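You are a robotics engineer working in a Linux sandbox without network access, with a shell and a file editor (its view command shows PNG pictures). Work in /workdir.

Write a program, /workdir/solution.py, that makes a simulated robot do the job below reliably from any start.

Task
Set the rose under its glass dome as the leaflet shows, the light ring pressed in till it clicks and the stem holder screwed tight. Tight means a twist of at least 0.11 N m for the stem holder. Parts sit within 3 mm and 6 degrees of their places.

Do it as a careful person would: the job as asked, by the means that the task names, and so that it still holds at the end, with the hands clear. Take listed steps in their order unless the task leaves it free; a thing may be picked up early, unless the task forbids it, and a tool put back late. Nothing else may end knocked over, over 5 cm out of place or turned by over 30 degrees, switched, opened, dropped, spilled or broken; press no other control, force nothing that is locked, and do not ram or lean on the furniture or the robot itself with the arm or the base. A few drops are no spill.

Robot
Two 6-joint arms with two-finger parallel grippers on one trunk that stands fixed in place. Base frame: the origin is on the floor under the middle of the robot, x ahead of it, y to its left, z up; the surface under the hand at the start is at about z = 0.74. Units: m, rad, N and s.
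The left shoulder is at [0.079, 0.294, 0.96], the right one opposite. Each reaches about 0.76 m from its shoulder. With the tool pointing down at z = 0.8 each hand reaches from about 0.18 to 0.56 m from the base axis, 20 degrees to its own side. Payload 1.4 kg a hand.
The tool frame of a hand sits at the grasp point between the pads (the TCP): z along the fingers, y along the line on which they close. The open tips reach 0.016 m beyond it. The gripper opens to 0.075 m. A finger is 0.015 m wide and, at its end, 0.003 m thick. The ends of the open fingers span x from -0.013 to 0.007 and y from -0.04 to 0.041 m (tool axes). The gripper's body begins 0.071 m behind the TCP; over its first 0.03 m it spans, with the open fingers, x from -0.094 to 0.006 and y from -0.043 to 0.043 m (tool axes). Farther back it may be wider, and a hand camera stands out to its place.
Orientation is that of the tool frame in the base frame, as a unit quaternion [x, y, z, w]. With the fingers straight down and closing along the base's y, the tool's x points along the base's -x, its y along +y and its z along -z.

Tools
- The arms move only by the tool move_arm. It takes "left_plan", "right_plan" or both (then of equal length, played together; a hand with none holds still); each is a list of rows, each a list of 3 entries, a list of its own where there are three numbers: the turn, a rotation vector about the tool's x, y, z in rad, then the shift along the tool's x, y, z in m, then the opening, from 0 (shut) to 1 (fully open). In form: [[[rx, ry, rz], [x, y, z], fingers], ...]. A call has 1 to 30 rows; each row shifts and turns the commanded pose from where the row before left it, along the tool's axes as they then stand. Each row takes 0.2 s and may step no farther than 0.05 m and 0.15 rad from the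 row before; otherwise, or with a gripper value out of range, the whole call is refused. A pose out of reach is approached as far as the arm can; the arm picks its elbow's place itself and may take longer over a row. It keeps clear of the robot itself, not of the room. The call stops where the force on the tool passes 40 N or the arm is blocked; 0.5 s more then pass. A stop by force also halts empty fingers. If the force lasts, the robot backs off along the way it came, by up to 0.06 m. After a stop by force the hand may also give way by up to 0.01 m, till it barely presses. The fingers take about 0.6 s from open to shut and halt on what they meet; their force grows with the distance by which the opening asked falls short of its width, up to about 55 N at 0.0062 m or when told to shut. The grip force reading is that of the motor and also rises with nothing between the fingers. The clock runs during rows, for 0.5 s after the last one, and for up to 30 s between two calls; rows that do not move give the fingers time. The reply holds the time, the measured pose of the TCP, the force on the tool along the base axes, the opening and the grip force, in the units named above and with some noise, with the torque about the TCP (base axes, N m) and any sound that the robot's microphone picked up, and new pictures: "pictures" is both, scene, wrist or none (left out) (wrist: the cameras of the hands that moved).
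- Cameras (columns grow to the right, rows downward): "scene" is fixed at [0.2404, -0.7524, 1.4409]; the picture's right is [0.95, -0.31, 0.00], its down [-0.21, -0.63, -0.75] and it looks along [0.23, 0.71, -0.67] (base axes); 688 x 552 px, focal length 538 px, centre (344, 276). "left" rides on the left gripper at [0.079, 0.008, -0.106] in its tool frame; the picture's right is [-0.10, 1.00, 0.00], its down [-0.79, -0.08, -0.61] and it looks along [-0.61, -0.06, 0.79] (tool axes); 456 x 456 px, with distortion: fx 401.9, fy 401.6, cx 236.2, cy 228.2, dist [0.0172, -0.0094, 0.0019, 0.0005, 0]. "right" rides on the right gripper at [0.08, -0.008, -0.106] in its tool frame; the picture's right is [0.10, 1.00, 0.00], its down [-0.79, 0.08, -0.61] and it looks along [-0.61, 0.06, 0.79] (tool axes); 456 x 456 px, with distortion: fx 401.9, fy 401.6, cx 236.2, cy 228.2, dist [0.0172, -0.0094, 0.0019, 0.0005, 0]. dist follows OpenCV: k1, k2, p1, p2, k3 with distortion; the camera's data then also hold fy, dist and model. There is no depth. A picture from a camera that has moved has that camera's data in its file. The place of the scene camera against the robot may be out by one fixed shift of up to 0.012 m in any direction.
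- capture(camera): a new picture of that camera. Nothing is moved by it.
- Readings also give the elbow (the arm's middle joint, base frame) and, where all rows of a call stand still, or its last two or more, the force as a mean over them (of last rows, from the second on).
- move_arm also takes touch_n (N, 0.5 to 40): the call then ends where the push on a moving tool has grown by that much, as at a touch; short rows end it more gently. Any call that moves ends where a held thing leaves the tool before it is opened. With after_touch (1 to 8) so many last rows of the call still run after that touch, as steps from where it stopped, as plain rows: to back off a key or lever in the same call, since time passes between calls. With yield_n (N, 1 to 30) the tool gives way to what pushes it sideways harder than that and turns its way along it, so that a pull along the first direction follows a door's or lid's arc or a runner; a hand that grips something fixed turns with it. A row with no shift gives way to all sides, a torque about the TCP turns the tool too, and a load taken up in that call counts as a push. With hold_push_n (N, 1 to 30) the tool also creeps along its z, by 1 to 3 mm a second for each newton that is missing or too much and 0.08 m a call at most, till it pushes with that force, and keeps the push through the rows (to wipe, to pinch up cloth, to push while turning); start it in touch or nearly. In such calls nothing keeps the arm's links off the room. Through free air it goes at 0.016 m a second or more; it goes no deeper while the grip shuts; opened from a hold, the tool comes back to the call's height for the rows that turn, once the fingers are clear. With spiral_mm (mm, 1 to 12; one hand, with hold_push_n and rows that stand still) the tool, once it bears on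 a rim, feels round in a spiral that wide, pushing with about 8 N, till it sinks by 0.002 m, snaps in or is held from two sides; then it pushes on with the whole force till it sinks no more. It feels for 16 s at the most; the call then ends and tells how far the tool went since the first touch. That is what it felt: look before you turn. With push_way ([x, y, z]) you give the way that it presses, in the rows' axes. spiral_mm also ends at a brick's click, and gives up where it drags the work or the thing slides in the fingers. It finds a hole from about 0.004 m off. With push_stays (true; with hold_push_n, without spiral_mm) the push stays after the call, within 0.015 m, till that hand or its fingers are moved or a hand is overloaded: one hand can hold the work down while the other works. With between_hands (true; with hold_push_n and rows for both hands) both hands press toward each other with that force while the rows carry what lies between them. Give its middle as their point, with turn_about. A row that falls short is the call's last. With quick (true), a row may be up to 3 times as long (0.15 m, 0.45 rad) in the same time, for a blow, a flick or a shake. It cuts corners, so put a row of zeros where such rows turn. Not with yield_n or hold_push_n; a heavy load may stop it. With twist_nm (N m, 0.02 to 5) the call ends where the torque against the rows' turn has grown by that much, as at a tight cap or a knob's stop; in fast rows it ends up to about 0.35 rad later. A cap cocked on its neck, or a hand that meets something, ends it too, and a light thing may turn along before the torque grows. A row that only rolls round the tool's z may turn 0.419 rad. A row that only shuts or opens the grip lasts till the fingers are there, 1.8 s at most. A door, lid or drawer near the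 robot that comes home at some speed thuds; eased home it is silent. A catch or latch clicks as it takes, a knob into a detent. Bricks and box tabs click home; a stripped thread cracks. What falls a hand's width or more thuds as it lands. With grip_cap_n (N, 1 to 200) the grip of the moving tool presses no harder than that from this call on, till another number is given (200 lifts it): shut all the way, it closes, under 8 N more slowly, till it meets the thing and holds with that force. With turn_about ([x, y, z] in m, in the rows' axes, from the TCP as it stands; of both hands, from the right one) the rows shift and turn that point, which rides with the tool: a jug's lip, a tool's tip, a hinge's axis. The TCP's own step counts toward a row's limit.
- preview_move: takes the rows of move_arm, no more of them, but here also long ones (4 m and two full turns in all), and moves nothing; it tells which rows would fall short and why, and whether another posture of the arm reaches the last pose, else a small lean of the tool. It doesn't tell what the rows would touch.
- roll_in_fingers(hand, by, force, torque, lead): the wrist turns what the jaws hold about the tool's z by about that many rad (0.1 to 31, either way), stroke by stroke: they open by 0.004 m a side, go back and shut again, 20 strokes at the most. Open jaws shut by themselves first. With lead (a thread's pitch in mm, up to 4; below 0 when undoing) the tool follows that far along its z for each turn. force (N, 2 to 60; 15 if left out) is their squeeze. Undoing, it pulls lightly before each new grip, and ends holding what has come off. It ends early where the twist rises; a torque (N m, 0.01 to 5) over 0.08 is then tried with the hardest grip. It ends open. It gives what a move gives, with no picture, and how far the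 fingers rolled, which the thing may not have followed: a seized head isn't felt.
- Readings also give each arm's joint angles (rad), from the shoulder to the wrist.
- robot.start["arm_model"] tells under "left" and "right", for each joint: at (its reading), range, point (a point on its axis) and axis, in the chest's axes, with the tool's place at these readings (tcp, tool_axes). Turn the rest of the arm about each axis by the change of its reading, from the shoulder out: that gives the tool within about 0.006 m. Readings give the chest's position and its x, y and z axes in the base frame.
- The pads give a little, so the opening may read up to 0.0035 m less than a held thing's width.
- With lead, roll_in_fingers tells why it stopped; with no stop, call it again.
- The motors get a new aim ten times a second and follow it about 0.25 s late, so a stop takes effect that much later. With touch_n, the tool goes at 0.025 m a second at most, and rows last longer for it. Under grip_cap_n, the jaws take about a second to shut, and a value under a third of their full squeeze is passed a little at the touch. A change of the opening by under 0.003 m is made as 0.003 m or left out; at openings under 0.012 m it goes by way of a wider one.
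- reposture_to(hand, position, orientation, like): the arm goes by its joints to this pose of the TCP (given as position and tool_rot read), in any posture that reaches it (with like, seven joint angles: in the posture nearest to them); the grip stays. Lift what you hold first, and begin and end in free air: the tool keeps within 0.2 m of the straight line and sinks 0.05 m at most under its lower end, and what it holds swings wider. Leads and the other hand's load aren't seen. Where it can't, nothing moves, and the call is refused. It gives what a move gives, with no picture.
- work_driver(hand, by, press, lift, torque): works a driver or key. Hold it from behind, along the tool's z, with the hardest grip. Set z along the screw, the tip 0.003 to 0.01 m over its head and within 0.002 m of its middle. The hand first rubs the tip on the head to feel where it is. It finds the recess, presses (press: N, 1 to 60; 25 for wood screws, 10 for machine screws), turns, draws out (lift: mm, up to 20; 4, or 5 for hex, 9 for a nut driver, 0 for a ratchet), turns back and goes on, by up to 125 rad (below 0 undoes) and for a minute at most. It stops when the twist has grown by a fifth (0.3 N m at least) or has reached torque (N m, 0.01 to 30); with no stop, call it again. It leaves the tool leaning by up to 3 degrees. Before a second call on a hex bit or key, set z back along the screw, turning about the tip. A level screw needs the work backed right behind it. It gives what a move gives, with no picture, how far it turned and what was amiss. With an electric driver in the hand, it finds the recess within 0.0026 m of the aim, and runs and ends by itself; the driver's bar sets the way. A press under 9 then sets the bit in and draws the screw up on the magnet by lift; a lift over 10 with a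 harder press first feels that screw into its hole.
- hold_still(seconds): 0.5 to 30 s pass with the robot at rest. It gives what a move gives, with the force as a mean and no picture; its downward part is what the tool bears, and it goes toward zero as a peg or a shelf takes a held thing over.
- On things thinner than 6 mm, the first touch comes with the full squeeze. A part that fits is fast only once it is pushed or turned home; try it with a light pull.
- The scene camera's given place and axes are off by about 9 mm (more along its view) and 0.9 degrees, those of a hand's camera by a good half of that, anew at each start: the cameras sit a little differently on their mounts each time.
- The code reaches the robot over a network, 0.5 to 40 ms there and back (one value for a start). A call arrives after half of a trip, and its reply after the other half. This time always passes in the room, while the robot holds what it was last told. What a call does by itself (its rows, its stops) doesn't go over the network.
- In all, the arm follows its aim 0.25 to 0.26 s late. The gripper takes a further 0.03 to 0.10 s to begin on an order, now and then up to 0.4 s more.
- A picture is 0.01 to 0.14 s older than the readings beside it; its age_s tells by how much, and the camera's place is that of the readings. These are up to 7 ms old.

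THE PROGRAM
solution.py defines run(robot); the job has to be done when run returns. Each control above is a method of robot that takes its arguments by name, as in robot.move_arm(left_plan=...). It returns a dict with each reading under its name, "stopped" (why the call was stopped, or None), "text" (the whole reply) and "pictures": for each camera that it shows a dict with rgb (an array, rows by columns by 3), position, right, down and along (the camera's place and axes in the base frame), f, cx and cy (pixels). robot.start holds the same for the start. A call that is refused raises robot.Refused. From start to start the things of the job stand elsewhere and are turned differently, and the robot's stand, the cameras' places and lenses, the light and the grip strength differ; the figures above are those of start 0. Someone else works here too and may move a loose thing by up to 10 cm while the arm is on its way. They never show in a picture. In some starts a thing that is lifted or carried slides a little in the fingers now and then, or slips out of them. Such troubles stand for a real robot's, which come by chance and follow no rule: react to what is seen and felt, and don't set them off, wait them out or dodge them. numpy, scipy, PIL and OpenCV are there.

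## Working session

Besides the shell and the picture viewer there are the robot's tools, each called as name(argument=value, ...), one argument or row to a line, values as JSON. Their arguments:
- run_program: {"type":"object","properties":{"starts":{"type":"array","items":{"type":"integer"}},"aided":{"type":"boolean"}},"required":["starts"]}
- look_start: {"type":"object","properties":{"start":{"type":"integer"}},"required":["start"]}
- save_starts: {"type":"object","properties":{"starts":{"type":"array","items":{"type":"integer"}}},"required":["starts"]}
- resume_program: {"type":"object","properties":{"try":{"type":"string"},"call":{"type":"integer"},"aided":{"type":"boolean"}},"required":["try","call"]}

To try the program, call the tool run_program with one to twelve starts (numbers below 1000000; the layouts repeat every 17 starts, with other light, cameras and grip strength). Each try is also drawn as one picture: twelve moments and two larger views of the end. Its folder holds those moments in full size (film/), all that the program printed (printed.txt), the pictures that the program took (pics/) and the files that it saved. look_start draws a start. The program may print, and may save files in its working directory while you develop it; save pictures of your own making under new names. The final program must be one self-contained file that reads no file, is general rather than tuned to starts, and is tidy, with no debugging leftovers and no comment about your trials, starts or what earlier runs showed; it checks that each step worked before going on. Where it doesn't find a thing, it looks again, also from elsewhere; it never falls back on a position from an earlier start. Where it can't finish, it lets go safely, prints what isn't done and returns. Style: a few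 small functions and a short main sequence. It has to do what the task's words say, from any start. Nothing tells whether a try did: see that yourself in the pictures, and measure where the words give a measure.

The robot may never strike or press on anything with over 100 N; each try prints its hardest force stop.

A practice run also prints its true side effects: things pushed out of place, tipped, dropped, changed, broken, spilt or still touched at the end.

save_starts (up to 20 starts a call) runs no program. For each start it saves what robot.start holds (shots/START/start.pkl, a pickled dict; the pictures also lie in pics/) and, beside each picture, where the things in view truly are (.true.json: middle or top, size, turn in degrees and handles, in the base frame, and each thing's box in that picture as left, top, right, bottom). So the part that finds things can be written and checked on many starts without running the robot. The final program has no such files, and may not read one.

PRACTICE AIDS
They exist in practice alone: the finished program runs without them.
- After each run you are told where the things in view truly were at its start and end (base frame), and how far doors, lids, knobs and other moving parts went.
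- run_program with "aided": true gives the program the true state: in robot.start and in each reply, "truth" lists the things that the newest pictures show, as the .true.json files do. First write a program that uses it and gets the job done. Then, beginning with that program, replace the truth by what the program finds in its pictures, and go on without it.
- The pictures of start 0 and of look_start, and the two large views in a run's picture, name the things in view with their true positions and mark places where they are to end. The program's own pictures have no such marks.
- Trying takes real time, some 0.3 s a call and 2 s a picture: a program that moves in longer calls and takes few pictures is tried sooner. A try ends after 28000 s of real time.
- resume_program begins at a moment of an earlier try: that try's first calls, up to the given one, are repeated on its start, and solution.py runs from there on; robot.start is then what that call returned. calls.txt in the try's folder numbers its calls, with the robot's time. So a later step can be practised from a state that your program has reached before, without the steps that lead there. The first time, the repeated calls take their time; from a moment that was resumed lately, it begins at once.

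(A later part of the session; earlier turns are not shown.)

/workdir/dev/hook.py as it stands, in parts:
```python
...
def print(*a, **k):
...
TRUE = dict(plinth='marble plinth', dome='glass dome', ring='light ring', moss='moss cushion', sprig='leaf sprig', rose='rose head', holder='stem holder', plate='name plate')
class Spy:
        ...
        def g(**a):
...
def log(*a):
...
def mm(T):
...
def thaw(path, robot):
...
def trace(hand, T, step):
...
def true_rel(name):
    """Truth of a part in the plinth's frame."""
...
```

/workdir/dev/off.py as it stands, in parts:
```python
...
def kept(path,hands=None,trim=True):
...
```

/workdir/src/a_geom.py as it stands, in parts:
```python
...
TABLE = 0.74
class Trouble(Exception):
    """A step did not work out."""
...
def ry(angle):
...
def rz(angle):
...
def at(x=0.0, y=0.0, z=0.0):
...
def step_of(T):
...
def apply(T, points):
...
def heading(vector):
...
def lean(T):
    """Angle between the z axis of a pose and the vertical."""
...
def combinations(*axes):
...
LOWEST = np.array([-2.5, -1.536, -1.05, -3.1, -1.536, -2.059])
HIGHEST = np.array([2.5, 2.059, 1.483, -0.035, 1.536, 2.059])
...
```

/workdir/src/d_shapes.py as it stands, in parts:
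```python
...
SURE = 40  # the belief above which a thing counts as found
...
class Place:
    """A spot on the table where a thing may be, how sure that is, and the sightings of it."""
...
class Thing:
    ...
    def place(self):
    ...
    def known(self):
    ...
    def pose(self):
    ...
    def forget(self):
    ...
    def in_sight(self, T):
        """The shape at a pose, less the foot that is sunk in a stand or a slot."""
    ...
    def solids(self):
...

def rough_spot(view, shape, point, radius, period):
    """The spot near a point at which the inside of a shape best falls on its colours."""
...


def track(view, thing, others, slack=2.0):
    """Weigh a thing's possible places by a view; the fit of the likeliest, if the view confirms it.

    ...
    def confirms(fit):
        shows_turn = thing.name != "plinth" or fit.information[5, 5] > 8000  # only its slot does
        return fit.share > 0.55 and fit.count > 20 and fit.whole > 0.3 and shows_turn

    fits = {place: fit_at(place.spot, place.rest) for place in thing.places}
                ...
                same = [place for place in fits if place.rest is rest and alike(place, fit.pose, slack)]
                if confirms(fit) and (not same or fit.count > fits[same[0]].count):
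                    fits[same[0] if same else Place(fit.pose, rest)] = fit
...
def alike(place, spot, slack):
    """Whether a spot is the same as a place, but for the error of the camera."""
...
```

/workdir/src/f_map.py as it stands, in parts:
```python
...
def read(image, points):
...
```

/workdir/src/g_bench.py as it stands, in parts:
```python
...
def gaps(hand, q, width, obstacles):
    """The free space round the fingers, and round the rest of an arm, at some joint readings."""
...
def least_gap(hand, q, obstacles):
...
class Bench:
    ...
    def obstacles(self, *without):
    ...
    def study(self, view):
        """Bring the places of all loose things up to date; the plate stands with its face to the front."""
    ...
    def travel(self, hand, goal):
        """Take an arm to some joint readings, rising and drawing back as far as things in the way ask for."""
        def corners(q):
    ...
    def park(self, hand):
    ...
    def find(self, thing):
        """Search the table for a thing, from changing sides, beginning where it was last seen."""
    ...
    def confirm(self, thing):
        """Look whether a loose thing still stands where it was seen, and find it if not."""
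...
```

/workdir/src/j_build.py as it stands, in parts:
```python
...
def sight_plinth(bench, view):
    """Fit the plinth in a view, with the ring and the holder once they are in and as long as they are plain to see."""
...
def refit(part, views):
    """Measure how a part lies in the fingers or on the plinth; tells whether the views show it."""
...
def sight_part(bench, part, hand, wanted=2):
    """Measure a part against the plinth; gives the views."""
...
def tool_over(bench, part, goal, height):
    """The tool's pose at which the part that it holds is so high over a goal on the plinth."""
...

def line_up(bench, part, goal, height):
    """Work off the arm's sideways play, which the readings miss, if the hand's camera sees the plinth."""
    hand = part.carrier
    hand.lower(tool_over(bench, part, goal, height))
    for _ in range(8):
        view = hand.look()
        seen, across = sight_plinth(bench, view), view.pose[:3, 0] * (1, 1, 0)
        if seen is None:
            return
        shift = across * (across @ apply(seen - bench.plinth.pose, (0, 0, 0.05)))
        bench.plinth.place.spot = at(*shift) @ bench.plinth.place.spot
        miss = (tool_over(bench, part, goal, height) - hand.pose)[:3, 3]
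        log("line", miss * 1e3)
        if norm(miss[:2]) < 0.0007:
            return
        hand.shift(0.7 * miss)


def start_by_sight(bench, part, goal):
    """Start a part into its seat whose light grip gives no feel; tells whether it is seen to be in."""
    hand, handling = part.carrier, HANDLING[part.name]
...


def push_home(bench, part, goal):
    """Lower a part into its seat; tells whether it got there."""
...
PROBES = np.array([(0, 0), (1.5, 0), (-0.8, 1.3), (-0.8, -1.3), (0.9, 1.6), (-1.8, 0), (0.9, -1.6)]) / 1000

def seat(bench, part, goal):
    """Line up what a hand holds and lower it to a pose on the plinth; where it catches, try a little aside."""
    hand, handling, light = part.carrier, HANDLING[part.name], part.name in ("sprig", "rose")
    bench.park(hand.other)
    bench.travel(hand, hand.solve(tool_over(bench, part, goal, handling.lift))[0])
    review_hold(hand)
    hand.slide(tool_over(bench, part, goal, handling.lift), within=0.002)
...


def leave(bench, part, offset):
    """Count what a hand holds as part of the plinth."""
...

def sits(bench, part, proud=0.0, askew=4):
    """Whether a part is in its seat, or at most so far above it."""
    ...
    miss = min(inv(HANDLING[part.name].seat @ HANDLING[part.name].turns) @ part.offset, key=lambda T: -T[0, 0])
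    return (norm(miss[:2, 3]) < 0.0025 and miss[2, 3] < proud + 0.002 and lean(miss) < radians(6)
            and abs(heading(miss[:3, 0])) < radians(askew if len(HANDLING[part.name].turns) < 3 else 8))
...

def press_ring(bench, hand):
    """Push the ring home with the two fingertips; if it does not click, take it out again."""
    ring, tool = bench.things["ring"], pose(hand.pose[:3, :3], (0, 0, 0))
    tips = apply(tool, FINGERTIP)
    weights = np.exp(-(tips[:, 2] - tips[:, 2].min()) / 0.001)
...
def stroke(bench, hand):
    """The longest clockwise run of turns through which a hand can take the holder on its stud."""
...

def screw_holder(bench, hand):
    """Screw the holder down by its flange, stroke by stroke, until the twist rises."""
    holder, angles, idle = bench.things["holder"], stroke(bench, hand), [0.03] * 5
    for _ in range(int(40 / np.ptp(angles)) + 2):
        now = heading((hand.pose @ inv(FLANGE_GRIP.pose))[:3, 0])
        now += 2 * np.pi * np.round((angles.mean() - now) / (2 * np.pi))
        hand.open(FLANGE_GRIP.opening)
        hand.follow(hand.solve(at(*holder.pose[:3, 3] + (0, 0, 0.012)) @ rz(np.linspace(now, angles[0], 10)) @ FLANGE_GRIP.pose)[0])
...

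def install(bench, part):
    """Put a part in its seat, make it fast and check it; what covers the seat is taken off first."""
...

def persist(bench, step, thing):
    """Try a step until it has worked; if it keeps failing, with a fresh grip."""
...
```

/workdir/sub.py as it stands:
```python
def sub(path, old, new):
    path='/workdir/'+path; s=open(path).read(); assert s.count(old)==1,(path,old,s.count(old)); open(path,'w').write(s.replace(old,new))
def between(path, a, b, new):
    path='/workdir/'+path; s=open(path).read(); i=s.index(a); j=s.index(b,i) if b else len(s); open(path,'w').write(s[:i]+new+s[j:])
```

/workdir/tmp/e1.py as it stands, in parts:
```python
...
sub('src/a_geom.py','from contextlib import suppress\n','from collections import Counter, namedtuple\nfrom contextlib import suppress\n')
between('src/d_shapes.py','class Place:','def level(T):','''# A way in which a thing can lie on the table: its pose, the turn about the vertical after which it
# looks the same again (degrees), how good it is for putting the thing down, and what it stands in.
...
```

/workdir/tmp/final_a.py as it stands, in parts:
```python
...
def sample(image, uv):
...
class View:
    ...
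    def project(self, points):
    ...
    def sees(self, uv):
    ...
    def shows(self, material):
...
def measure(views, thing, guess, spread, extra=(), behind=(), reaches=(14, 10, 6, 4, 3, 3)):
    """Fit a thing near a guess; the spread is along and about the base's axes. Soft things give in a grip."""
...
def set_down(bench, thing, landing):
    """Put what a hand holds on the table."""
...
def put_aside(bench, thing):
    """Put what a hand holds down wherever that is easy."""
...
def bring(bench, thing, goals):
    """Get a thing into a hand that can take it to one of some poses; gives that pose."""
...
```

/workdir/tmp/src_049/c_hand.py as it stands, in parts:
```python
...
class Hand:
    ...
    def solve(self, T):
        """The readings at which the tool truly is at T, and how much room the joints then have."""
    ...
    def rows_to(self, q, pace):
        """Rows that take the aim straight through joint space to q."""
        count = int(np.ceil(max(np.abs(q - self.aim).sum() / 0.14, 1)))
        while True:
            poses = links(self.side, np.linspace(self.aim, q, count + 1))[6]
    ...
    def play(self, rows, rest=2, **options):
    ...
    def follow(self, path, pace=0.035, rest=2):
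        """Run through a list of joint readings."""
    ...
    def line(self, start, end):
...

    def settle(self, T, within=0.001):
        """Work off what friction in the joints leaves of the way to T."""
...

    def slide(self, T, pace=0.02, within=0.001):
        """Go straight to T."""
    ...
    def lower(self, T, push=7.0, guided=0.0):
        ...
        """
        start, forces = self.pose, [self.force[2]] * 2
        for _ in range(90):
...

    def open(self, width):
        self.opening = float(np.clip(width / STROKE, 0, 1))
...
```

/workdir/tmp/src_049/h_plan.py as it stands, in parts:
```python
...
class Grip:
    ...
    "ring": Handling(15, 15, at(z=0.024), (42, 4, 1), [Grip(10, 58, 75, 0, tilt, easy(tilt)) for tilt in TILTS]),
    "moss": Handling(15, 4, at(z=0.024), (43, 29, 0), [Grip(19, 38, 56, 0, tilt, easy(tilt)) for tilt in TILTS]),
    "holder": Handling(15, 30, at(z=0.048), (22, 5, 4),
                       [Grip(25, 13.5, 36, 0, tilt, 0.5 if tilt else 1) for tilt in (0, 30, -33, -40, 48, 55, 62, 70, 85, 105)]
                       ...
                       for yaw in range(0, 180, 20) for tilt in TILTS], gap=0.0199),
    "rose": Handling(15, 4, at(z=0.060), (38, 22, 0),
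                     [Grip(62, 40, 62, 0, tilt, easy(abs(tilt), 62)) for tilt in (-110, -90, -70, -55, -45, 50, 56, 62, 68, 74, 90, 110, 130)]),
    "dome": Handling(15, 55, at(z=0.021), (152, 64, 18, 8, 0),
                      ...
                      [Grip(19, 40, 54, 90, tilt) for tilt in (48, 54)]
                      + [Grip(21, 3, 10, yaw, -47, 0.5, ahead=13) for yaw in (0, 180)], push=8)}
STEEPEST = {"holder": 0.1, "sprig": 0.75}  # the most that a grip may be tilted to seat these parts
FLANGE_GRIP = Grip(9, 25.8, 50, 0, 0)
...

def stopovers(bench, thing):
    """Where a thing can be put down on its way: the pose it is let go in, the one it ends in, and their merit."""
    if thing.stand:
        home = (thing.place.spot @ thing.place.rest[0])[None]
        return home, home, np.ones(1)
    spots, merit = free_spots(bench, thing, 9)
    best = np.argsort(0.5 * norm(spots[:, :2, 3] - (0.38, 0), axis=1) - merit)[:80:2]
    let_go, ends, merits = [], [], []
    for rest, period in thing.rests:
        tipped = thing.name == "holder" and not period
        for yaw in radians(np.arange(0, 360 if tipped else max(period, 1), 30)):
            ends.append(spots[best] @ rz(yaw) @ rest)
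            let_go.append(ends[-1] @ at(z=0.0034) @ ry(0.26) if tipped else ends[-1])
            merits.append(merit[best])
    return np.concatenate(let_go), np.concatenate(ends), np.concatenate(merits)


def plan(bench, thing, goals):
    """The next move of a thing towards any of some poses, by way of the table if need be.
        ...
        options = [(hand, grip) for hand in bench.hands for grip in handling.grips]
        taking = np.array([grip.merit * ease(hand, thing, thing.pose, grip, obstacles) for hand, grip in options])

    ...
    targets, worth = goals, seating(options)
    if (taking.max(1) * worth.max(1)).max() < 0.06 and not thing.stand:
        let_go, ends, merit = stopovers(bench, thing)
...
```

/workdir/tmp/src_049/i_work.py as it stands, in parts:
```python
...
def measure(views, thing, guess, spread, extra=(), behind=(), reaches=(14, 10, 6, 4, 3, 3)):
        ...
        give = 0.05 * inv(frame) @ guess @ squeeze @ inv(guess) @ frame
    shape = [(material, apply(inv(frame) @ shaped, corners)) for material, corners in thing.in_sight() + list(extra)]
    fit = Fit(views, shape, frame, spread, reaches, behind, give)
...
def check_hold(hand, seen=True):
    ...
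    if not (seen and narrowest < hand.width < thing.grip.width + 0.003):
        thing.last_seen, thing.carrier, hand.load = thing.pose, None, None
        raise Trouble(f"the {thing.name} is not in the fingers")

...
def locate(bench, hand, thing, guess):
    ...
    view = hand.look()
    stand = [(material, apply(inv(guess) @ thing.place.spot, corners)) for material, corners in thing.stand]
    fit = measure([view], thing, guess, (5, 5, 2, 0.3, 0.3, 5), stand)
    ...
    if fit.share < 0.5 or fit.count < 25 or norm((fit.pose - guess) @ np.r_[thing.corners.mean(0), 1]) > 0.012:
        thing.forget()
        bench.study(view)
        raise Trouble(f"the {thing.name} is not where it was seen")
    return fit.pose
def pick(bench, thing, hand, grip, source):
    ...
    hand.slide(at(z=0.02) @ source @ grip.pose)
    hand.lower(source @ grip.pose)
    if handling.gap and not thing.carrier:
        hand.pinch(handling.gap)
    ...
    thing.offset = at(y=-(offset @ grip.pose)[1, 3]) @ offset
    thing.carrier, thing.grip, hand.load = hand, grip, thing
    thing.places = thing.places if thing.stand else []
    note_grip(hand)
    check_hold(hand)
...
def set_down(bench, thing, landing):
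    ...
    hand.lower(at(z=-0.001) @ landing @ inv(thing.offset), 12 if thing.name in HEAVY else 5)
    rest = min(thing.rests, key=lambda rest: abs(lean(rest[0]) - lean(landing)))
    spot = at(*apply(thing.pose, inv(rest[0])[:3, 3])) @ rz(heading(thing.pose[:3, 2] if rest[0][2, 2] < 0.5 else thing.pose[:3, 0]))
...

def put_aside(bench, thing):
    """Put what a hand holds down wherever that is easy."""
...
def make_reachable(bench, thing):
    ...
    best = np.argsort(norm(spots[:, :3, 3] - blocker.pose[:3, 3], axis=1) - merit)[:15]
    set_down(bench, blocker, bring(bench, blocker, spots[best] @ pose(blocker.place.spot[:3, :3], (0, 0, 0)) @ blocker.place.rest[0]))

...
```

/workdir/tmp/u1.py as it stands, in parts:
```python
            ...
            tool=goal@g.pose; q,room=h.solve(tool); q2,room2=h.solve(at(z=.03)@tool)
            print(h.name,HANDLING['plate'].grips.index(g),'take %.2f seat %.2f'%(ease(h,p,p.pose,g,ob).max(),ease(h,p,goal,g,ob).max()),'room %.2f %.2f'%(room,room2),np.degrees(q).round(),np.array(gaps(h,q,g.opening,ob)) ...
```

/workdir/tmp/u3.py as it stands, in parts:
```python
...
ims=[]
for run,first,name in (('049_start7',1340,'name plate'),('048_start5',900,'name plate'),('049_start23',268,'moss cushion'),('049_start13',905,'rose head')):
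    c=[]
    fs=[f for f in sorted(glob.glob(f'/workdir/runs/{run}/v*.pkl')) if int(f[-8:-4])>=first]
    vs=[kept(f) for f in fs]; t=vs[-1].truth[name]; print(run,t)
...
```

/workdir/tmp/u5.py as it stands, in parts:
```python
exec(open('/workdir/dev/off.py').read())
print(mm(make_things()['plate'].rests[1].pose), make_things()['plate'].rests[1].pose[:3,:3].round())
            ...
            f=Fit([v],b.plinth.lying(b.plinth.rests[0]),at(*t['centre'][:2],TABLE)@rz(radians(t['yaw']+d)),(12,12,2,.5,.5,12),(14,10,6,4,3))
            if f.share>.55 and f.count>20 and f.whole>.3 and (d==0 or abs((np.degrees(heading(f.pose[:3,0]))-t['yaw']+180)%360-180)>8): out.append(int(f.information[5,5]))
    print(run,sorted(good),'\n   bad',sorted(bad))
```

```bash
cd /workdir && cat > tmp/e2.py <<'EOF'
import sys; sys.path.insert(0,'/workdir')
from sub import *
between('src/d_shapes.py','def rough_spot(','def track(','''def coloured(view, T, material, corners):
    """How much of the inside of a piece shows its colour; what is out of sight counts for less than half."""
    inner = corners[::len(corners) // 20 + 1] * 0.8 + corners.mean(0) * 0.2
    uv = view.project(apply(T, inner))
    return np.where(view.sees(uv), sample(view.shows(material), uv), 0.4).mean(-1)


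def rough_spot(view, shape, point, radius, period):
    """The spot near a point at which the inside of a shape best falls on its colours."""
    shifts = np.linspace(-0.25, 0.25, 5) * radius
    x, y, yaw = combinations(shifts, shifts, radians(np.arange(0, max(period, 1), 10)))
    spots = at(point[0] + x, point[1] + y, TABLE) @ rz(yaw)
    score = sum(coloured(view, spots, *piece) for piece in shape if piece[0] not in ("groove", "glass"))
    return spots[(score - np.hypot(x, y)).argmax()]


''')
sub('src/d_shapes.py','fit.information[5, 5] > 8000  # only its slot does','coloured(view, fit.pose, *thing.shape[2]) > 0.5  # its slot')
EOF
python tmp/e2.py; sed -i 's/int(f.information\[5,5\])/int(10*coloured(v,f.pose,*b.plinth.shape[2]))/; s/sorted(good)/"".join(map(str,sorted(good)))/; s/sorted(bad)/"".join(map(str,sorted(bad)))/' tmp/u5.py; python tmp/u5.py
```

```text
[-13.5    0.     1.5   69.28  69.28  69.28] [[ 0. -0.  1.]
 [ 1.  0.  0.]
 [-0.  1.  0.]]
049_start9 13344456677777777778888810 
   bad 00000000000000000000000000000000000012222222233333333334444555555555
049_start10 44455566667777777778810 
   bad 0000000000000000000012222233333333344455555
049_start12 45777788881010101010101010101010 
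   bad 0000000000000000000000000001223333333344555555557
049_start8 344455666667777777777778810 
   bad 0000000000000000000000000000000001111222223333333344444455555555567
```

```bash
cd /workdir && cat > tmp/e3.py <<'EOF'
import sys; sys.path.insert(0,'/workdir')
from sub import *
sub('src/d_shapes.py','''        shows_turn = thing.name != "plinth" or coloured(view, fit.pose, *thing.shape[2]) > 0.5  # its slot
        return fit.share > 0.55 and fit.count > 20 and fit.whole > 0.3 and shows_turn
''','''        return fit.share > 0.55 and fit.count > 20 and fit.whole > 0.3
''')
sub('src/d_shapes.py','''                if confirms(fit) and (not same''','''                oriented = thing.name != "plinth" or coloured(view, fit.pose, *shape[2]) > 0.58  # by its slot
                if confirms(fit) and oriented and (not same''')

# hands
sub('src/c_hand.py','''        """Rows that take the aim straight through joint space to q."""
''','''        """Rows that take the aim straight through joint space to q."""
        q = np.clip(q, LOWEST, HIGHEST)
''')
between('src/c_hand.py','    def settle(','    def slide(','''    def miss(self, T):
        """The way that is left to the tool pose T: for the foot of what the hand holds, or else for the tool."""
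        return apply(T - self.pose, self.load.offset[:3, 3] if self.load else np.zeros(3))

    def settle(self, T, within=0.001):
        """Work off what friction in the joints leaves of the way to T."""
        goal = self.line(T, T)[0]
        for k in range(12):
            if k < 4 and norm(step_of(inv(self.pose) @ T)[3:]) > 0.012:
                self.follow([self.aim + 0.8 * (goal - self.q)], rest=0)
            elif norm(self.miss(T)) > within:
                self.shift(0.6 * self.miss(T))

''')
between('src/c_hand.py','        start, forces = self.pose','    def open(','''        free, forces = self.pose, [self.force[2]] * 2
        for _ in range(90):
            aside, height = self.miss(T)[:2], -self.miss(T)[2]
            bent = norm(step_of(self.pose @ inv(free))[3:5])
            felt = np.array(forces[-2:]) - np.median(forces[:6])
            if height < 0.0005 or felt.min() > push or felt[1] > 2 * push or bent > 0.022:
                break
            steered = height > guided
            step = np.clip(min(abs(height - guided), height) / 4, 0.001, 0.003 if steered else 0.002)
            if steered and norm(aside) > 0.0009 + (height - guided) / 5:
                step = 0.0003
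            self.shift(np.r_[0.45 * steered * aside, -step])
            forces.append(self.force[2])
            if height + self.miss(T)[2] > max(0.7 * step, 0.001):
                free = self.pose
            trace(self, T, step)
        return height

''')

# planning
sub('src/h_plan.py','''"moss": Handling(15, 4, at(z=0.024), (43, 29, 0), [Grip(19, 38, 56, 0, tilt, easy(tilt)) for tilt in TILTS]),''',
'''"moss": Handling(15, 4, at(z=0.024), (43, 29, 0), [Grip(19, 38, 56, 0, tilt, easy(tilt)) for tilt in TILTS]
                     + [Grip(17, 38, 56, 0, tilt, 0.3) for tilt in (-42, -90, 90, -120, 120)]),''')
sub('src/h_plan.py','''"rose": Handling(15, 4, at(z=0.060), (38, 22, 0),
                     [Grip(62, 40, 62, 0, tilt, easy(abs(tilt), 62)) for tilt in (-110, -90, -70, -55, -45, 50, 56, 62, 68, 74, 90, 110, 130)]),''',
'''"rose": Handling(15, 5, at(z=0.060), (38, 22, 0),
                     [Grip(62, 40, 62, 0, tilt, easy(abs(tilt), 62))
                      for tilt in (-140, -130, -110, -90, -70, -55, -45, 50, 56, 62, 68, 74, 90, 110, 130, 140)]),''')
sub('src/h_plan.py','''for yaw in (0, 180)], push=8)}''','''for yaw in (0, 180)]
                      + [Grip(13, 40, 54, 90, tilt, 0.2, 2.5 - abs(tilt - 90) / 10) for tilt in (54, 70, 90, 110, 125)], push=8)}''')
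between('src/h_plan.py','def stopovers(','def plan(','''def stopovers(bench, thing):
    """Where a thing can be put down on its way: the pose it is let go in, the one it ends in, and their merit."""
    spots, room = free_spots(bench, thing, 9)
    best = np.argsort(0.5 * norm(spots[:, :2, 3] - (0.38, 0), axis=1) - room)[:80:2]
    let_go, ends, merits = [], [], []
    for rest in thing.rests:
        tipped = thing.name == "holder" and not rest.period
        for yaw in [0] if rest.stand else radians(np.arange(0, 360 if tipped else max(rest.period, 1), 30)):
            ends.append((thing.home.spot[None] if rest.stand else spots[best]) @ rz(yaw) @ rest.pose)
            let_go.append(ends[-1] @ at(z=0.0034) @ ry(0.26) if tipped else ends[-1])
            merits.append([0.2] if rest.stand else rest.merit * room[best])
    return np.concatenate(let_go), np.concatenate(ends), np.concatenate(merits)


''')
sub('src/h_plan.py','''        taking = np.array([grip.merit * ease(hand, thing, thing.pose, grip, obstacles) for hand, grip in options])''',
'''        taking = np.array([grip.merit * 0.7 ** thing.tries[hand, grip] * ease(hand, thing, thing.pose, grip, obstacles)
                           for hand, grip in options])''')
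sub('src/h_plan.py',' < 0.06 and not thing.stand:',' < 0.06:')

# handling
sub('src/i_work.py','thing.in_sight() + list(extra)','thing.in_sight(guess) + list(extra)')
sub('src/i_work.py','''        thing.last_seen, thing.carrier, hand.load = thing.pose, None, None
        raise''','''        thing.forget()
        hand.load = None
        raise''')
sub('src/i_work.py','for material, corners in thing.stand]','for material, corners in thing.place.rest.stand]')
sub('src/i_work.py','''    bench.park(hand.other)
    hand.open(grip.opening)
    hover''','''    thing.tries[hand, grip] += 1
    bench.park(hand.other)
    hand.open(grip.opening)
    hover''')
sub('src/i_work.py','''    hand.lower(source @ grip.pose)
''','''    if hand.lower(source @ grip.pose) > 0.007:
        raise Trouble(f"the fingers do not get down to the {thing.name}")
''')
sub('src/i_work.py','''    thing.carrier, thing.grip, hand.load = hand, grip, thing
    thing.places = thing.places if thing.stand else []
''','''    thing.carrier, thing.grip, thing.places, thing.lost, hand.load = hand, grip, [], False, thing
''')
between('src/i_work.py','    rest = min(thing.rests','def put_aside','''    rest = min(thing.rests, key=lambda rest: abs(lean(rest.pose) - lean(landing)))
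    facing = heading(thing.pose[:3, 2] if lean(rest.pose) > 1 else thing.pose[:3, 0])
    spot = at(*apply(thing.pose, inv(rest.pose)[:3, 3])) @ rz(facing)
    hand.open(thing.grip.opening)
    thing.last_seen, thing.carrier, hand.load = thing.pose, None, None
    hand.rise(0.035)
    thing.places = [Place(spot, rest, SURE + 5)]
    bench.study(hand.look())


''')
sub('src/i_work.py','blocker.place.rest[0]))','blocker.place.rest.pose))')

# building
between('src/j_build.py','def line_up(','def start_by_sight','''def line_up(bench, part, goal, height):
    """Work off the arm's sideways play, which the readings miss, if the hand's camera sees the plinth."""
    hand, gain, miss = part.carrier, 0.7, np.zeros(3)
    hand.lower(tool_over(bench, part, goal, height))
    for _ in range(8):
        view = hand.look()
        seen, across = sight_plinth(bench, view), view.pose[:3, 0] * (1, 1, 0)
        if seen is None:
            return
        shift = across * (across @ apply(seen - bench.plinth.pose, (0, 0, 0.05)))
        bench.plinth.place.spot = at(*shift) @ bench.plinth.place.spot
        last, miss = miss, hand.miss(tool_over(bench, part, goal, height))
        log("line", miss * 1e3)
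        if norm(miss[:2]) < 0.0007:
            return
        gain *= 0.6 if last @ miss < 0 else 1
        hand.shift(gain * miss)


''')
between('src/j_build.py','def seat(','def leave(','''def hover(bench, part, goal, height):
    """Bring a held part to a height straight over its goal, measure it there and set it right."""
    hand = part.carrier
    if hand.miss(tool_over(bench, part, goal, height))[2] > 0.003:
        hand.rise(hand.miss(tool_over(bench, part, goal, height))[2])
    else:
        hand.lower(tool_over(bench, part, goal, height))
    hand.play([])
    sight_part(bench, part, hand)
    log("miss", mm(inv(bench.plinth.pose @ goal) @ part.pose), true_rel(part.name))
    hand.settle(tool_over(bench, part, goal, height), 0.002)


def seat(bench, part, goal):
    """Line up what a hand holds and lower it to a pose on the plinth; where it catches, try a little aside."""
    hand, handling, light = part.carrier, HANDLING[part.name], part.name in ("sprig", "rose")
    bench.park(hand.other)
    bench.travel(hand, hand.solve(tool_over(bench, part, goal, handling.lift))[0])
    review_hold(hand)
    hand.slide(tool_over(bench, part, goal, handling.lift), within=0.002)
    for height in handling.stages:
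        hover(bench, part, goal, height)
    for x, y in PROBES * (0.4 if light else 1):
        aside = at(x, y) @ goal
        line_up(bench, part, aside, handling.entry + 0.004)
        if (not light or start_by_sight(bench, part, aside)) and push_home(bench, part, aside):
            return
        check_hold(hand)
        hover(bench, part, goal, handling.stages[-1])
    raise Trouble(f"the {part.name} did not go in")


''')
sub('src/j_build.py','norm(miss[:2, 3]) < 0.0025 and miss[2, 3]','norm(miss[:2, 3]) < 0.0045 and miss[2, 3]')
sub('src/j_build.py','''        now += 2 * np.pi * np.round((angles.mean() - now) / (2 * np.pi))
''','''        now = np.clip(now + 2 * np.pi * np.round((angles.mean() - now) / (2 * np.pi)), angles[-1], angles[0])
''')
EOF
python tmp/e3.py; grep -n "rest\[\|\.stand\b" src/*.py
```

```text
src/d_shapes.py:62:        sunk = 0.008 if self.rests[0].stand and lean(T) < 1 and not isinstance(self.carrier, Hand) else 0
src/d_shapes.py:67:        return [(material, apply(rest.pose, corners)) for material, corners in self.in_sight(rest.pose)] + rest.stand
src/d_shapes.py:73:        return [apply(self.home.spot, corners) for _, corners in self.home.rest.stand] if self.home else []
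src/d_shapes.py:184:        thing.last_seen, thing.home = thing.pose, thing.place if thing.place.rest.stand else thing.home
src/g_bench.py:128:            if place.rest.stand and place.spot[:2, 1] @ backwards(self.top) < 0:
src/h_plan.py:98:        for yaw in [0] if rest.stand else radians(np.arange(0, 360 if tipped else max(rest.period, 1), 30)):
src/h_plan.py:99:            ends.append((thing.home.spot[None] if rest.stand else spots[best]) @ rz(yaw) @ rest.pose)
src/h_plan.py:101:            merits.append([0.2] if rest.stand else rest.merit * room[best])
src/i_work.py:44:    stand = [(material, apply(inv(guess) @ thing.place.spot, corners)) for material, corners in thing.place.rest.stand]
```

```bash
cd /workdir && cat > tmp/u6.py <<'EOF'
exec(open('/workdir/dev/off.py').read())
import re
def note(*a): pass
for run in sorted(glob.glob('/workdir/runs/04[89]_start*/dome.bench')):
    d=run[:-11]; L=open(d+'/log.txt').read().split('\n'); k=[i for i,l in enumerate(L) if 'SAT dome' in l][-1]
    ns=[int(re.search(r' v(\d+) ',l).group(1)) for l in L[k-2:k]]
    b=thaw(run,None); vs=[]
    for n in ns:
        v=kept(f'{d}/v{n:04d}.pkl'); v.pose=pickle.load(open(f'{d}/f{n:04d}_dome.pkl','rb'))[1]; vs.append(v)
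    out=d.split('/')[-1]
    for name in ('sprig','rose'):
        p=b.things[name]; tilt=2 if name=='rose' else .05
        f=measure(vs,p,p.pose,(3,3,3,tilt,tilt,8)); shown=refit(p,vs)
        out+=f' | {name} n={f.count} s={f.share:.2f} {shown} {mm(inv(HANDLING[name].seat)@p.offset).round(1)} {sits(b,p,askew=5.5)}'
    print(out)
EOF
python tmp/u6.py
```

```text
048_start1 | sprig n=87 s=0.60 True [-0.6  0.2 -0.5 -0.  -0.   2.3] True | rose n=125 s=0.63 True [ 0.7  0.6 -0.2 -0.2 -4.7 73.8] True
048_start5 | sprig n=83 s=0.53 True [-0.3 -0.7 -1.2  0.1 -0.  -2.5] True | rose n=130 s=0.60 True [ -1.4   0.6  -0.8   3.7  -2.6 130.8] True
049_start10 | sprig n=62 s=0.39 True [-1.1  0.9 -1.  -0.  -0.   0.4] True | rose n=127 s=0.64 True [-1.   1.4 -0.2 -1.5  1.9 74.1] True
049_start12 | sprig n=89 s=0.49 True [ 0.1  0.9 -0.9 -0.   0.  -4.6] True | rose n=127 s=0.59 True [ -0.4  -0.5  -0.5   0.9   0.8 158.7] True
049_start14 | sprig n=32 s=0.21 True [  -0.6   -0.4   17.1   12.4   29.7 -172.4] False | rose n=96 s=0.52 True [ 0.9 -3.8 -1.6  1.2 -2.2 14. ] True
049_start15 | sprig n=103 s=0.69 True [  0.2  -0.1  -0.7   0.    0.  178.5] True | rose n=114 s=0.64 True [  0.3  -0.7  -0.1  -1.4  -2.1 -34.8] True
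049_start16 | sprig n=57 s=0.38 True [-0.3 -1.  -0.8  0.  -0.  -0.5] True | rose n=155 s=0.65 True [ 0.1 -0.7 -0.6 -3.9 -1.  34.4] True
049_start22 | sprig n=118 s=0.62 True [   0.6    0.6   -0.4   -0.     0.  -179.7] True | rose n=141 s=0.64 True [-0.4 -0.6 -0.6 -0.6  0.3 44.6] True
049_start7 | sprig n=110 s=0.68 True [ 0.2  0.  -0.4  0.   0.   1.3] True | rose n=126 s=0.65 True [ 0.6  1.2 -1.2  2.4 -3.7 35.2] True
049_start9 | sprig n=90 s=0.58 True [ -0.2  -0.4  -0.6  -0.    0.  179. ] True | rose n=117 s=0.62 True [ -1.   -0.4  -1.6  -3.9   2.3 -95.1] True
```

```bash
cd /workdir && cat > tmp/e4.py <<'EOF'
import sys; sys.path.insert(0,'/workdir')
from sub import *
sub('src/h_plan.py','2.5 - abs(tilt - 90) / 10','4 - abs(tilt - 90) / 10')
between('src/j_build.py','def install(','def persist(','''def inspect(bench, part):
    """Measure a part that was put in, and the light ones that it may have shifted; in doubt, from the other side too."""
    earlier = [bench.things[name] for name in {"rose": ["sprig"], "dome": ["sprig", "rose"]}.get(part.name, [])]
    for hand in (part.fitter, part.fitter.other):
        views = sight_part(bench, part, hand)
        for other in earlier:
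            other.done = not refit(other, views) or sits(bench, other, askew=6)
            log(other.name, "again", mm(other.offset), other.done, true_rel(other.name))
        if sits(bench, part) and all(other.done for other in earlier):
            return
        log("DOUBT", part.name, mm(inv(HANDLING[part.name].seat) @ part.offset), true_rel(part.name))
        bench.park(hand)


def install(bench, part):
    """Put a part in its seat, make it fast and check it; what covers the seat is taken off first."""
    bench.find(bench.plinth)
    if not part.carrier:
        bench.confirm(bench.things["dome"])  # the one thing that is tall enough to be in the arms' way
    for later in (bench.things[name] for name in ORDER[:ORDER.index(part.name):-1]):
        if later.carrier is bench.plinth:
            later.done = False
            bring(bench, later, later.pose[None])
            put_aside(bench, later)
    if not sits(bench, part, HANDLING[part.name].proud):
        place(bench, part)
    {"ring": press_ring, "holder": screw_holder}.get(part.name, inspect)(bench, part)
    part.done = sits(bench, part)
    log("SAT", part.name, mm(inv(HANDLING[part.name].seat) @ part.offset), part.done, true_rel(part.name))
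    if not part.done:
        raise Trouble(f"the {part.name} does not sit right")


def move_plinth(bench, plinth):
    """Stand the plinth where the hands can reach all its seats."""
    for name in ["plinth"] + ORDER:
        bench.find(bench.things[name])
    if not plinth.carrier:
        bench.confirm(bench.things["dome"])
    sites = choose_site(bench)
    if np.abs(inv(plinth.pose) @ sites - np.eye(4)).max((1, 2)).min() > 0.01 or plinth.carrier:
        site = bring(bench, plinth, sites)
        set_down(bench, plinth, site)
        bench.confirm(plinth)
        if not alike(plinth.place, site, 0):
            raise Trouble("the plinth does not stand as planned")


def back_off(bench):
    """After a step that went wrong: see what the hands still hold, and lift them straight up and clear."""
    for hand in bench.hands:
        with suppress(Trouble):
            if hand.load:
                check_hold(hand)
        with suppress(Trouble):
            if hand.load:
                body = np.vstack(hand.load.solids())
                hand.rise(max(read(bench.obstacles().layers[0], body).max() - body[:, 2].min(), 0.015) + 0.015)
            else:
                hand.open(max(hand.width + 0.012, 0.04))
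                if least_gap(hand, hand.q, bench.obstacles()) < 0.02:
                    hand.rise(0.03)


''')
sub('src/j_build.py','def press_ring(bench, hand):','def press_ring(bench, ring):')
sub('src/j_build.py','''    ring, tool = bench.things["ring"], pose(hand.pose[:3, :3], (0, 0, 0))
''','''    hand = ring.fitter
    tool = pose(hand.pose[:3, :3], (0, 0, 0))
''')
sub('src/j_build.py','def screw_holder(bench, hand):','def screw_holder(bench, holder):')
sub('src/j_build.py','holder, angles, idle = bench.things["holder"], stroke(bench, hand), [0.03] * 5','hand, angles, idle = holder.fitter, stroke(bench, holder.fitter), [0.03] * 5')
EOF
python tmp/e4.py; cat > tmp/u7.py <<'EOF'
exec(open('/workdir/dev/off.py').read())
for run,tag,first,name in (('049_start7','dome',1340,'plate'),('048_start5','dome',1100,'plate'),('049_start23','ring',268,'moss'),('049_start13','sprig',905,'rose'),('049_start13','ring',267,'moss'),('049_start16','holder',753,'sprig')):
    b=thaw(f'/workdir/runs/{run}/{tag}.bench',None); th=b.things[name]; th.forget(); print(run,name)
    for f in sorted(glob.glob(f'/workdir/runs/{run}/v*.pkl')):
        n=int(f[-8:-4])
        if n<first: continue
        v=kept(f); t=v.truth[TRUE[name]]; t0=time.time(); track(v,th,b.known(th))
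        if th.places: print('  ',n,t['centre'],t['yaw'],t.get('tilt'),th.known,[(th.rests.index(p.rest) if 0 else [r is p.rest for r in th.rests].index(True),*mm(p.spot)[[0,1,5]].round().astype(int).tolist(),round(p.belief)) for p in th.places],'%.1fs'%(time.time()-t0))
        if n>first+75 and th.known: break
    if th.known:
        goals=b.plinth.pose[None]@HANDLING[name].seat
        try:
            for k in range(4):
                t0=time.time(); acc=access(b,th); h,g,src,land,fin=plan(b,th,goals); print('   plan acc %.2f'%acc,h.name,HANDLING[name].grips.index(g),'tilt at source %.0f landing %.0f'%(180-np.degrees(lean(src@g.pose)),180-np.degrees(lean(land@g.pose))),mm(land)[:3],'lean %.0f'%np.degrees(lean(land)),fin,'%.0fs'%(time.time()-t0))
                if fin: break
                rest=min(th.rests,key=lambda r:abs(lean(r.pose)-lean(land)))
                th.places=[Place(at(*apply(land,inv(rest.pose)[:3,3]))@rz(heading(land[:3,2] if lean(rest.pose)>1 else land[:3,0])),rest,100)]
        except Trouble as e: print('   ',e)
EOF
python tmp/u7.py
```

```text
049_start7 plate
   1391 [0.326, -0.051, 0.741] 20.0 90 True [(1, 326, -48, -71, 80)] 0.1s
   1397 [0.326, -0.051, 0.741] 20.0 90 True [(1, 326, -48, -71, 80)] 0.0s
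   1401 [0.326, -0.051, 0.741] 20.0 90 True [(1, 326, -48, -71, 80)] 0.0s
   1406 [0.326, -0.051, 0.741] 20.0 90 True [(1, 326, -48, -71, 80)] 0.0s
   1411 [0.326, -0.051, 0.741] 20.0 90 True [(1, 326, -48, -71, 80)] 0.0s
   1415 [0.326, -0.051, 0.741] 20.0 90 True [(1, 326, -48, -71, 80)] 0.0s
   1421 [0.326, -0.051, 0.741] 20.0 90 True [(1, 326, -48, -71, 80)] 0.0s
    no way to move the plate
048_start5 plate
   1165 [0.341, -0.005, 0.741] -69.0 90 True [(1, 338, -12, -160, 43)] 0.1s
   1176 [0.341, -0.005, 0.741] -69.0 90 True [(1, 338, -12, -160, 43)] 0.0s
    no way to move the plate
049_start23 moss
   280 [0.478, 0.35, 0.759] -76.0 90 True [(1, 477, 350, 14, 72)] 0.0s
   282 [0.478, 0.35, 0.759] -76.0 90 True [(1, 477, 349, 14, 142)] 0.1s
   285 [0.478, 0.35, 0.759] -76.0 90 True [(1, 475, 350, 14, 214)] 0.0s
   291 [0.478, 0.35, 0.759] -76.0 90 True [(1, 478, 351, 15, 300), (1, 475, 350, -165, 93)] 0.1s
   294 [0.478, 0.35, 0.759] -76.0 90 True [(1, 478, 351, 15, 300), (1, 475, 350, -165, 153)] 0.1s
   298 [0.478, 0.35, 0.759] -76.0 90 True [(1, 477, 348, 14, 300), (1, 475, 350, -165, 107)] 0.1s
   300 [0.478, 0.35, 0.759] -76.0 90 True [(1, 477, 348, 14, 300), (1, 475, 350, -165, 107)] 0.0s
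   304 [0.478, 0.35, 0.759] -76.0 90 True [(1, 477, 348, 14, 300), (1, 475, 350, -165, 107)] 0.0s
   308 [0.478, 0.35, 0.759] -76.0 90 True [(1, 477, 348, 14, 300), (1, 475, 350, -165, 107)] 0.0s
   313 [0.478, 0.35, 0.759] -76.0 90 True [(1, 477, 348, 14, 300), (1, 475, 350, -165, 107)] 0.0s
   319 [0.478, 0.35, 0.759] -76.0 90 True [(1, 477, 348, 14, 300), (1, 475, 350, -165, 107)] 0.0s
   325 [0.478, 0.35, 0.759] -76.0 90 True [(1, 477, 348, 14, 300), (1, 475, 350, -165, 107)] 0.0s
   332 [0.478, 0.35, 0.759] -76.0 90 True [(1, 477, 348, 14, 300), (1, 475, 350, -165, 107)] 0.0s
   339 [0.478, 0.35, 0.759] -76.0 90 True [(1, 477, 348, 14, 300), (1, 475, 350, -165, 107)] 0.0s
   345 [0.478, 0.35, 0.759] -76.0 90 True [(1, 477, 348, 14, 300), (1, 475, 350, -165, 107)] 0.0s
   plan acc 0.29 left 12 tilt at source 30 landing 30 [ 426.   -118.61  758.9 ] lean 90 False 1s
   plan acc 0.38 right 7 tilt at source 38 landing 52 [346.02 135.6  765.87] lean 1 True 0s
049_start13 rose
   936 [0.349, 0.198, 0.782] -170.0 180 True [(1, 349, 200, 0, 56)] 0.0s
   939 [0.349, 0.198, 0.782] -170.0 180 True [(1, 349, 200, 0, 56)] 0.0s
   945 [0.349, 0.198, 0.782] -170.0 180 True [(1, 351, 199, 0, 102), (0, 351, 199, 132, 52)] 0.1s
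   952 [0.349, 0.198, 0.782] -170.0 180 True [(1, 351, 198, 0, 209), (0, 351, 199, 132, 36)] 0.1s
   970 [0.381, -0.071, 0.898] 116.0 90 True [(1, 351, 198, 0, 209), (0, 351, 199, 132, 36)] 0.0s
   986 [0.351, 0.15, 0.806] -157.0 166 True [(1, 351, 198, 0, 52), (0, 351, 199, 132, 9)] 0.0s
   plan acc 0.35 left 1 tilt at source 50 landing 40 [356.5  251.29 761.  ] lean 90 False 2s
   plan acc 0.94 left 9 tilt at source 28 landing 61 [404.76 -60.75 804.35] lean 1 True 0s
049_start13 moss
   277 [0.501, 0.118, 0.752] -109.0 0 True [(0, 506, 119, 0, 77)] 0.0s
   284 [0.501, 0.118, 0.752] -109.0 0 True [(0, 505, 120, 0, 211)] 0.0s
   311 [0.404, -0.058, 0.821] -142.0 1 True [(0, 505, 120, 0, 211)] 0.0s
   316 [0.404, -0.058, 0.818] -142.0 0 True [(0, 505, 120, 0, 211)] 0.0s
   319 [0.403, -0.058, 0.818] -142.0 0 True [(0, 505, 120, 0, 211)] 0.1s
   330 [0.403, -0.061, 0.81] -139.0 4 True [(0, 505, 120, 0, 211)] 0.0s
   364 [0.403, -0.061, 0.776] -140.0 0 True [(0, 505, 120, 0, 211)] 0.0s
   plan acc 0.94 left 2 tilt at source 15 landing 15 [405.72 -60.37 767.09] lean 0 True 0s
049_start16 sprig
   772 [0.399, 0.149, 0.747] -114.0 0 False [(0, 395, 157, 65, 19)] 0.0s
   779 [0.399, 0.149, 0.747] -114.0 0 False [(0, 395, 157, 65, 19)] 0.0s
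   784 [0.399, 0.149, 0.747] -114.0 0 True [(0, 396, 153, 65, 126)] 0.0s
   790 [0.399, 0.149, 0.747] -114.0 0 True [(0, 396, 152, 65, 281)] 0.0s
   809 [0.399, 0.15, 0.773] -115.0 0 True [(0, 402, 159, 65, 300)] 0.0s
   813 [0.467, -0.122, 0.845] -114.0 1 True [(0, 402, 159, 65, 300)] 0.0s
   817 [0.468, -0.12, 0.842] -114.0 2 True [(0, 402, 159, 65, 300)] 0.0s
   819 [0.468, -0.12, 0.842] -114.0 2 True [(0, 402, 159, 65, 300)] 0.0s
   829 [0.468, -0.123, 0.834] -114.0 2 True [(0, 402, 159, 65, 300)] 0.0s
   plan acc 0.85 right 67 tilt at source 25 landing 26 [ 465.49 -119.11  802.22] lean 1 True 0s
```

```bash
cd /workdir && cat > tmp/u8.py <<'EOF'
exec(open('/workdir/dev/off.py').read())
for run,xy in (('049_start7',(.326,-.048,-71)),('048_start5',(.338,-.012,-160))):
    b=thaw(f'/workdir/runs/{run}/dome.bench',None); p=b.things['plate']; p.forget(); p.places=[Place(at(*xy[:2])@rz(radians(xy[2])),p.rests[1],100)]
    print(run,mm(b.plinth.pose),access(b,p))
    ob=b.obstacles(p); goal=b.plinth.pose@HANDLING['plate'].seat; lg,en,me=stopovers(b,p)
    for h in b.hands:
        for g in HANDLING['plate'].grips:
            tool=p.pose@g.pose; q,room=h.solve(tool); q2=h.solve(goal@g.pose)[0]
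            print(h.name,HANDLING['plate'].grips.index(g),'take %.2f seat %.2f stop %.2f'%(ease(h,p,p.pose,g,ob).max(),ease(h,p,goal,g,ob).max(),ease(h,p,en,g,ob).max()),'room %.2f'%(room),np.degrees(q).round(),np.array(gaps(h,q,g.opening,ob))*1e3,np.array(gaps(h,q2,g.opening,ob))*1e3)
EOF
python tmp/u8.py
```

```text
049_start7 [359.11  46.88 744.21   0.9    0.09  13.72] 0.0
left 0 take 0.00 seat 0.00 stop 0.00 room -1.70 [ -58.  121.  -76.   95.    9. -171.] [ 19.5  -83.04] [ -6. -18.]
left 1 take 0.00 seat 0.00 stop 0.00 room -1.77 [ -57.  123.  -76.   99.    8. -170.] [ 19.5  -98.72] [ -6. -18.]
left 2 take 0.00 seat 0.00 stop 0.00 room -1.07 [-40. 108. -76.  59. -15.  89.] [ 12.12 -40.  ] [ -6. -18.]
left 3 take 0.00 seat 0.25 stop 0.00 room -1.02 [-75. 111. -76.  57.  44. -91.] [  0. -40.] [ 0.   10.74]
left 4 take 0.00 seat 0.00 stop 0.00 room -1.76 [ -57.  123.  -76.   99.    8. -170.] [  19.5 -101.6] [ -6. -18.]
left 5 take 0.00 seat 0.00 stop 0.00 room -1.94 [ -56.  128.  -76.  109.    5. -167.] [  14.   -140.84] [ -6. -18.]
left 6 take 0.00 seat 0.00 stop 0.00 room -2.16 [ -54.  135.  -76.  122.    0. -165.] [  -1.5  -183.01] [ -6.   -28.52]
left 7 take 0.00 seat 0.00 stop 0.00 room -0.85 [ -52.  141.  -76. -225.   -6. -163.] [ -16.99 -218.21] [ -6.   -39.79]
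left 8 take 0.00 seat 0.00 stop 0.00 room -0.79 [ -50.  144.  -76. -215.  -12. -163.] [ -63.9  -238.51] [ -6.   -41.09]
right 0 take 0.00 seat 0.04 stop 0.91 room -1.80 [ 19. 130. -52. 100.  40. -87.] [ -53.87 -213.48] [10.39  2.38]
right 1 take 0.00 seat 0.56 stop 0.51 room -1.27 [  21.  140.  -70. -250.   34.  -84.] [ -58.55 -228.89] [10.42 18.71]
right 2 take 0.00 seat 0.00 stop 0.56 room -0.99 [ 26. 111. -76.  54.  49.  94.] [  3.85 -13.15] [16.5 -6. ]
right 3 take 0.00 seat 0.00 stop 0.00 room -1.14 [  41.  101.   50. -243.   20.   94.] [-28.5 -45.5] [ 0.   10.74]
right 4 take 0.00 seat 0.55 stop 0.41 room -1.21 [  22.  143.  -76. -247.   34.  -83.] [ -60.64 -230.97] [ 7.54 18.2 ]
right 5 take 0.00 seat 0.00 stop 0.00 room -1.22 [  28.  145.  -76. -247.   18.  -77.] [ -45.95 -241.05] [  6.46 -11.5 ]
right 6 take 0.00 seat 0.00 stop 0.00 room -1.27 [  38.  145.  -76. -250.   -1.  -68.] [ -24.17 -240.47] [  6.17 -60.7 ]
right 7 take 0.00 seat 0.00 stop 0.00 room -1.85 [ 48. 143. -76. 103. -19. -57.] [ -22.23 -226.39] [  4.28 -99.48]
right 8 take 0.00 seat 0.00 stop 0.00 room -1.70 [ 54. 139. -76.  95. -29. -47.] [ -23.94 -205.39] [  -1.8  -137.25]
048_start5 [439.52  11.1  742.58   0.85   0.97 -89.53] 0.0
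left 0 take 0.00 seat 0.36 stop 0.00 room -2.09 [-71. 137. -76. 118.  42. -94.] [ -33.72 -193.31] [9.5  9.57]
left 1 take 0.00 seat 0.58 stop 0.00 room -1.13 [ -69.  138.  -76. -242.   36.  -92.] [ -30.39 -200.74] [ 9.53 17.  ]
left 2 take 0.00 seat 0.00 stop 0.00 room -1.03 [-64. 110. -76.  57.  49.  88.] [ 19.74 -19.  ] [26.16  7.5 ]
left 3 take 0.00 seat 0.00 stop 0.00 room -0.88 [ -55.   92.   44. -228.   28.   88.] [-28.5 -45.5] [ 1.5 18. ]
left 4 take 0.00 seat 0.25 stop 0.00 room -1.13 [ -69.  138.  -76. -242.   36.  -91.] [ -32.09 -202.44] [6.81 6.5 ]
left 5 take 0.00 seat 0.00 stop 0.00 room -1.13 [ -63.  141.  -76. -243.   20.  -85.] [ -19.74 -214.9 ] [ 5.81 -9.7 ]
left 6 take 0.00 seat 0.00 stop 0.00 room -1.18 [ -55.  141.  -76. -245.   -0.  -77.] [  -0.95 -217.25] [  5.54 -59.3 ]
left 7 take 0.00 seat 0.00 stop 0.00 room -1.93 [-46. 139. -76. 108. -18. -67.] [  -1.8  -206.25] [  5.43 -98.66]
left 8 take 0.00 seat 0.00 stop 0.00 room -1.80 [-41. 136. -76. 101. -30. -58.] [  -5.04 -187.64] [  -2.29 -124.  ]
right 0 take 0.00 seat 0.36 stop 0.92 room -1.29 [  59.  120.  -12. -249.  -25.   30.] [ -53.86 -200.1 ] [9.51 9.56]
right 1 take 0.00 seat 0.58 stop 0.67 room -1.28 [  58.  124.  -23. -248.  -21.   31.] [ -58.53 -219.02] [ 9.54 17.  ]
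right 2 take 0.00 seat 0.00 stop 0.00 room -0.59 [  20.   86.   37. -209.   47.  -91.] [-28.5 -45.5] [ 1.5 18. ]
right 3 take 0.00 seat 0.00 stop 0.00 room -1.02 [ 71. 114. -76.  56. -82. -91.] [-15.67 -40.  ] [32.45 18.  ]
right 4 take 0.00 seat 0.25 stop 0.57 room -1.26 [  57.  125.  -25. -247.  -21.   31.] [ -62.25 -222.66] [6.82 6.5 ]
right 5 take 0.00 seat 0.00 stop 0.00 room -0.99 [  53.  148.  -76. -232.  -11.   30.] [ -62.73 -254.74] [ 5.81 -9.71]
right 6 take 0.00 seat 0.00 stop 0.00 room -1.21 [  48.  143.  -76. -244.   -0.   27.] [ -15.42 -231.73] [  5.54 -59.3 ]
right 7 take 0.00 seat 0.00 stop 0.00 room -1.84 [ 44. 138. -76. 104.   8.  22.] [   2.07 -199.37] [  5.42 -98.66]
right 8 take 0.00 seat 0.00 stop 0.00 room -1.68 [ 42. 133. -76.  94.  12.  17.] [   6.31 -168.31] [  -2.3  -123.76]
```

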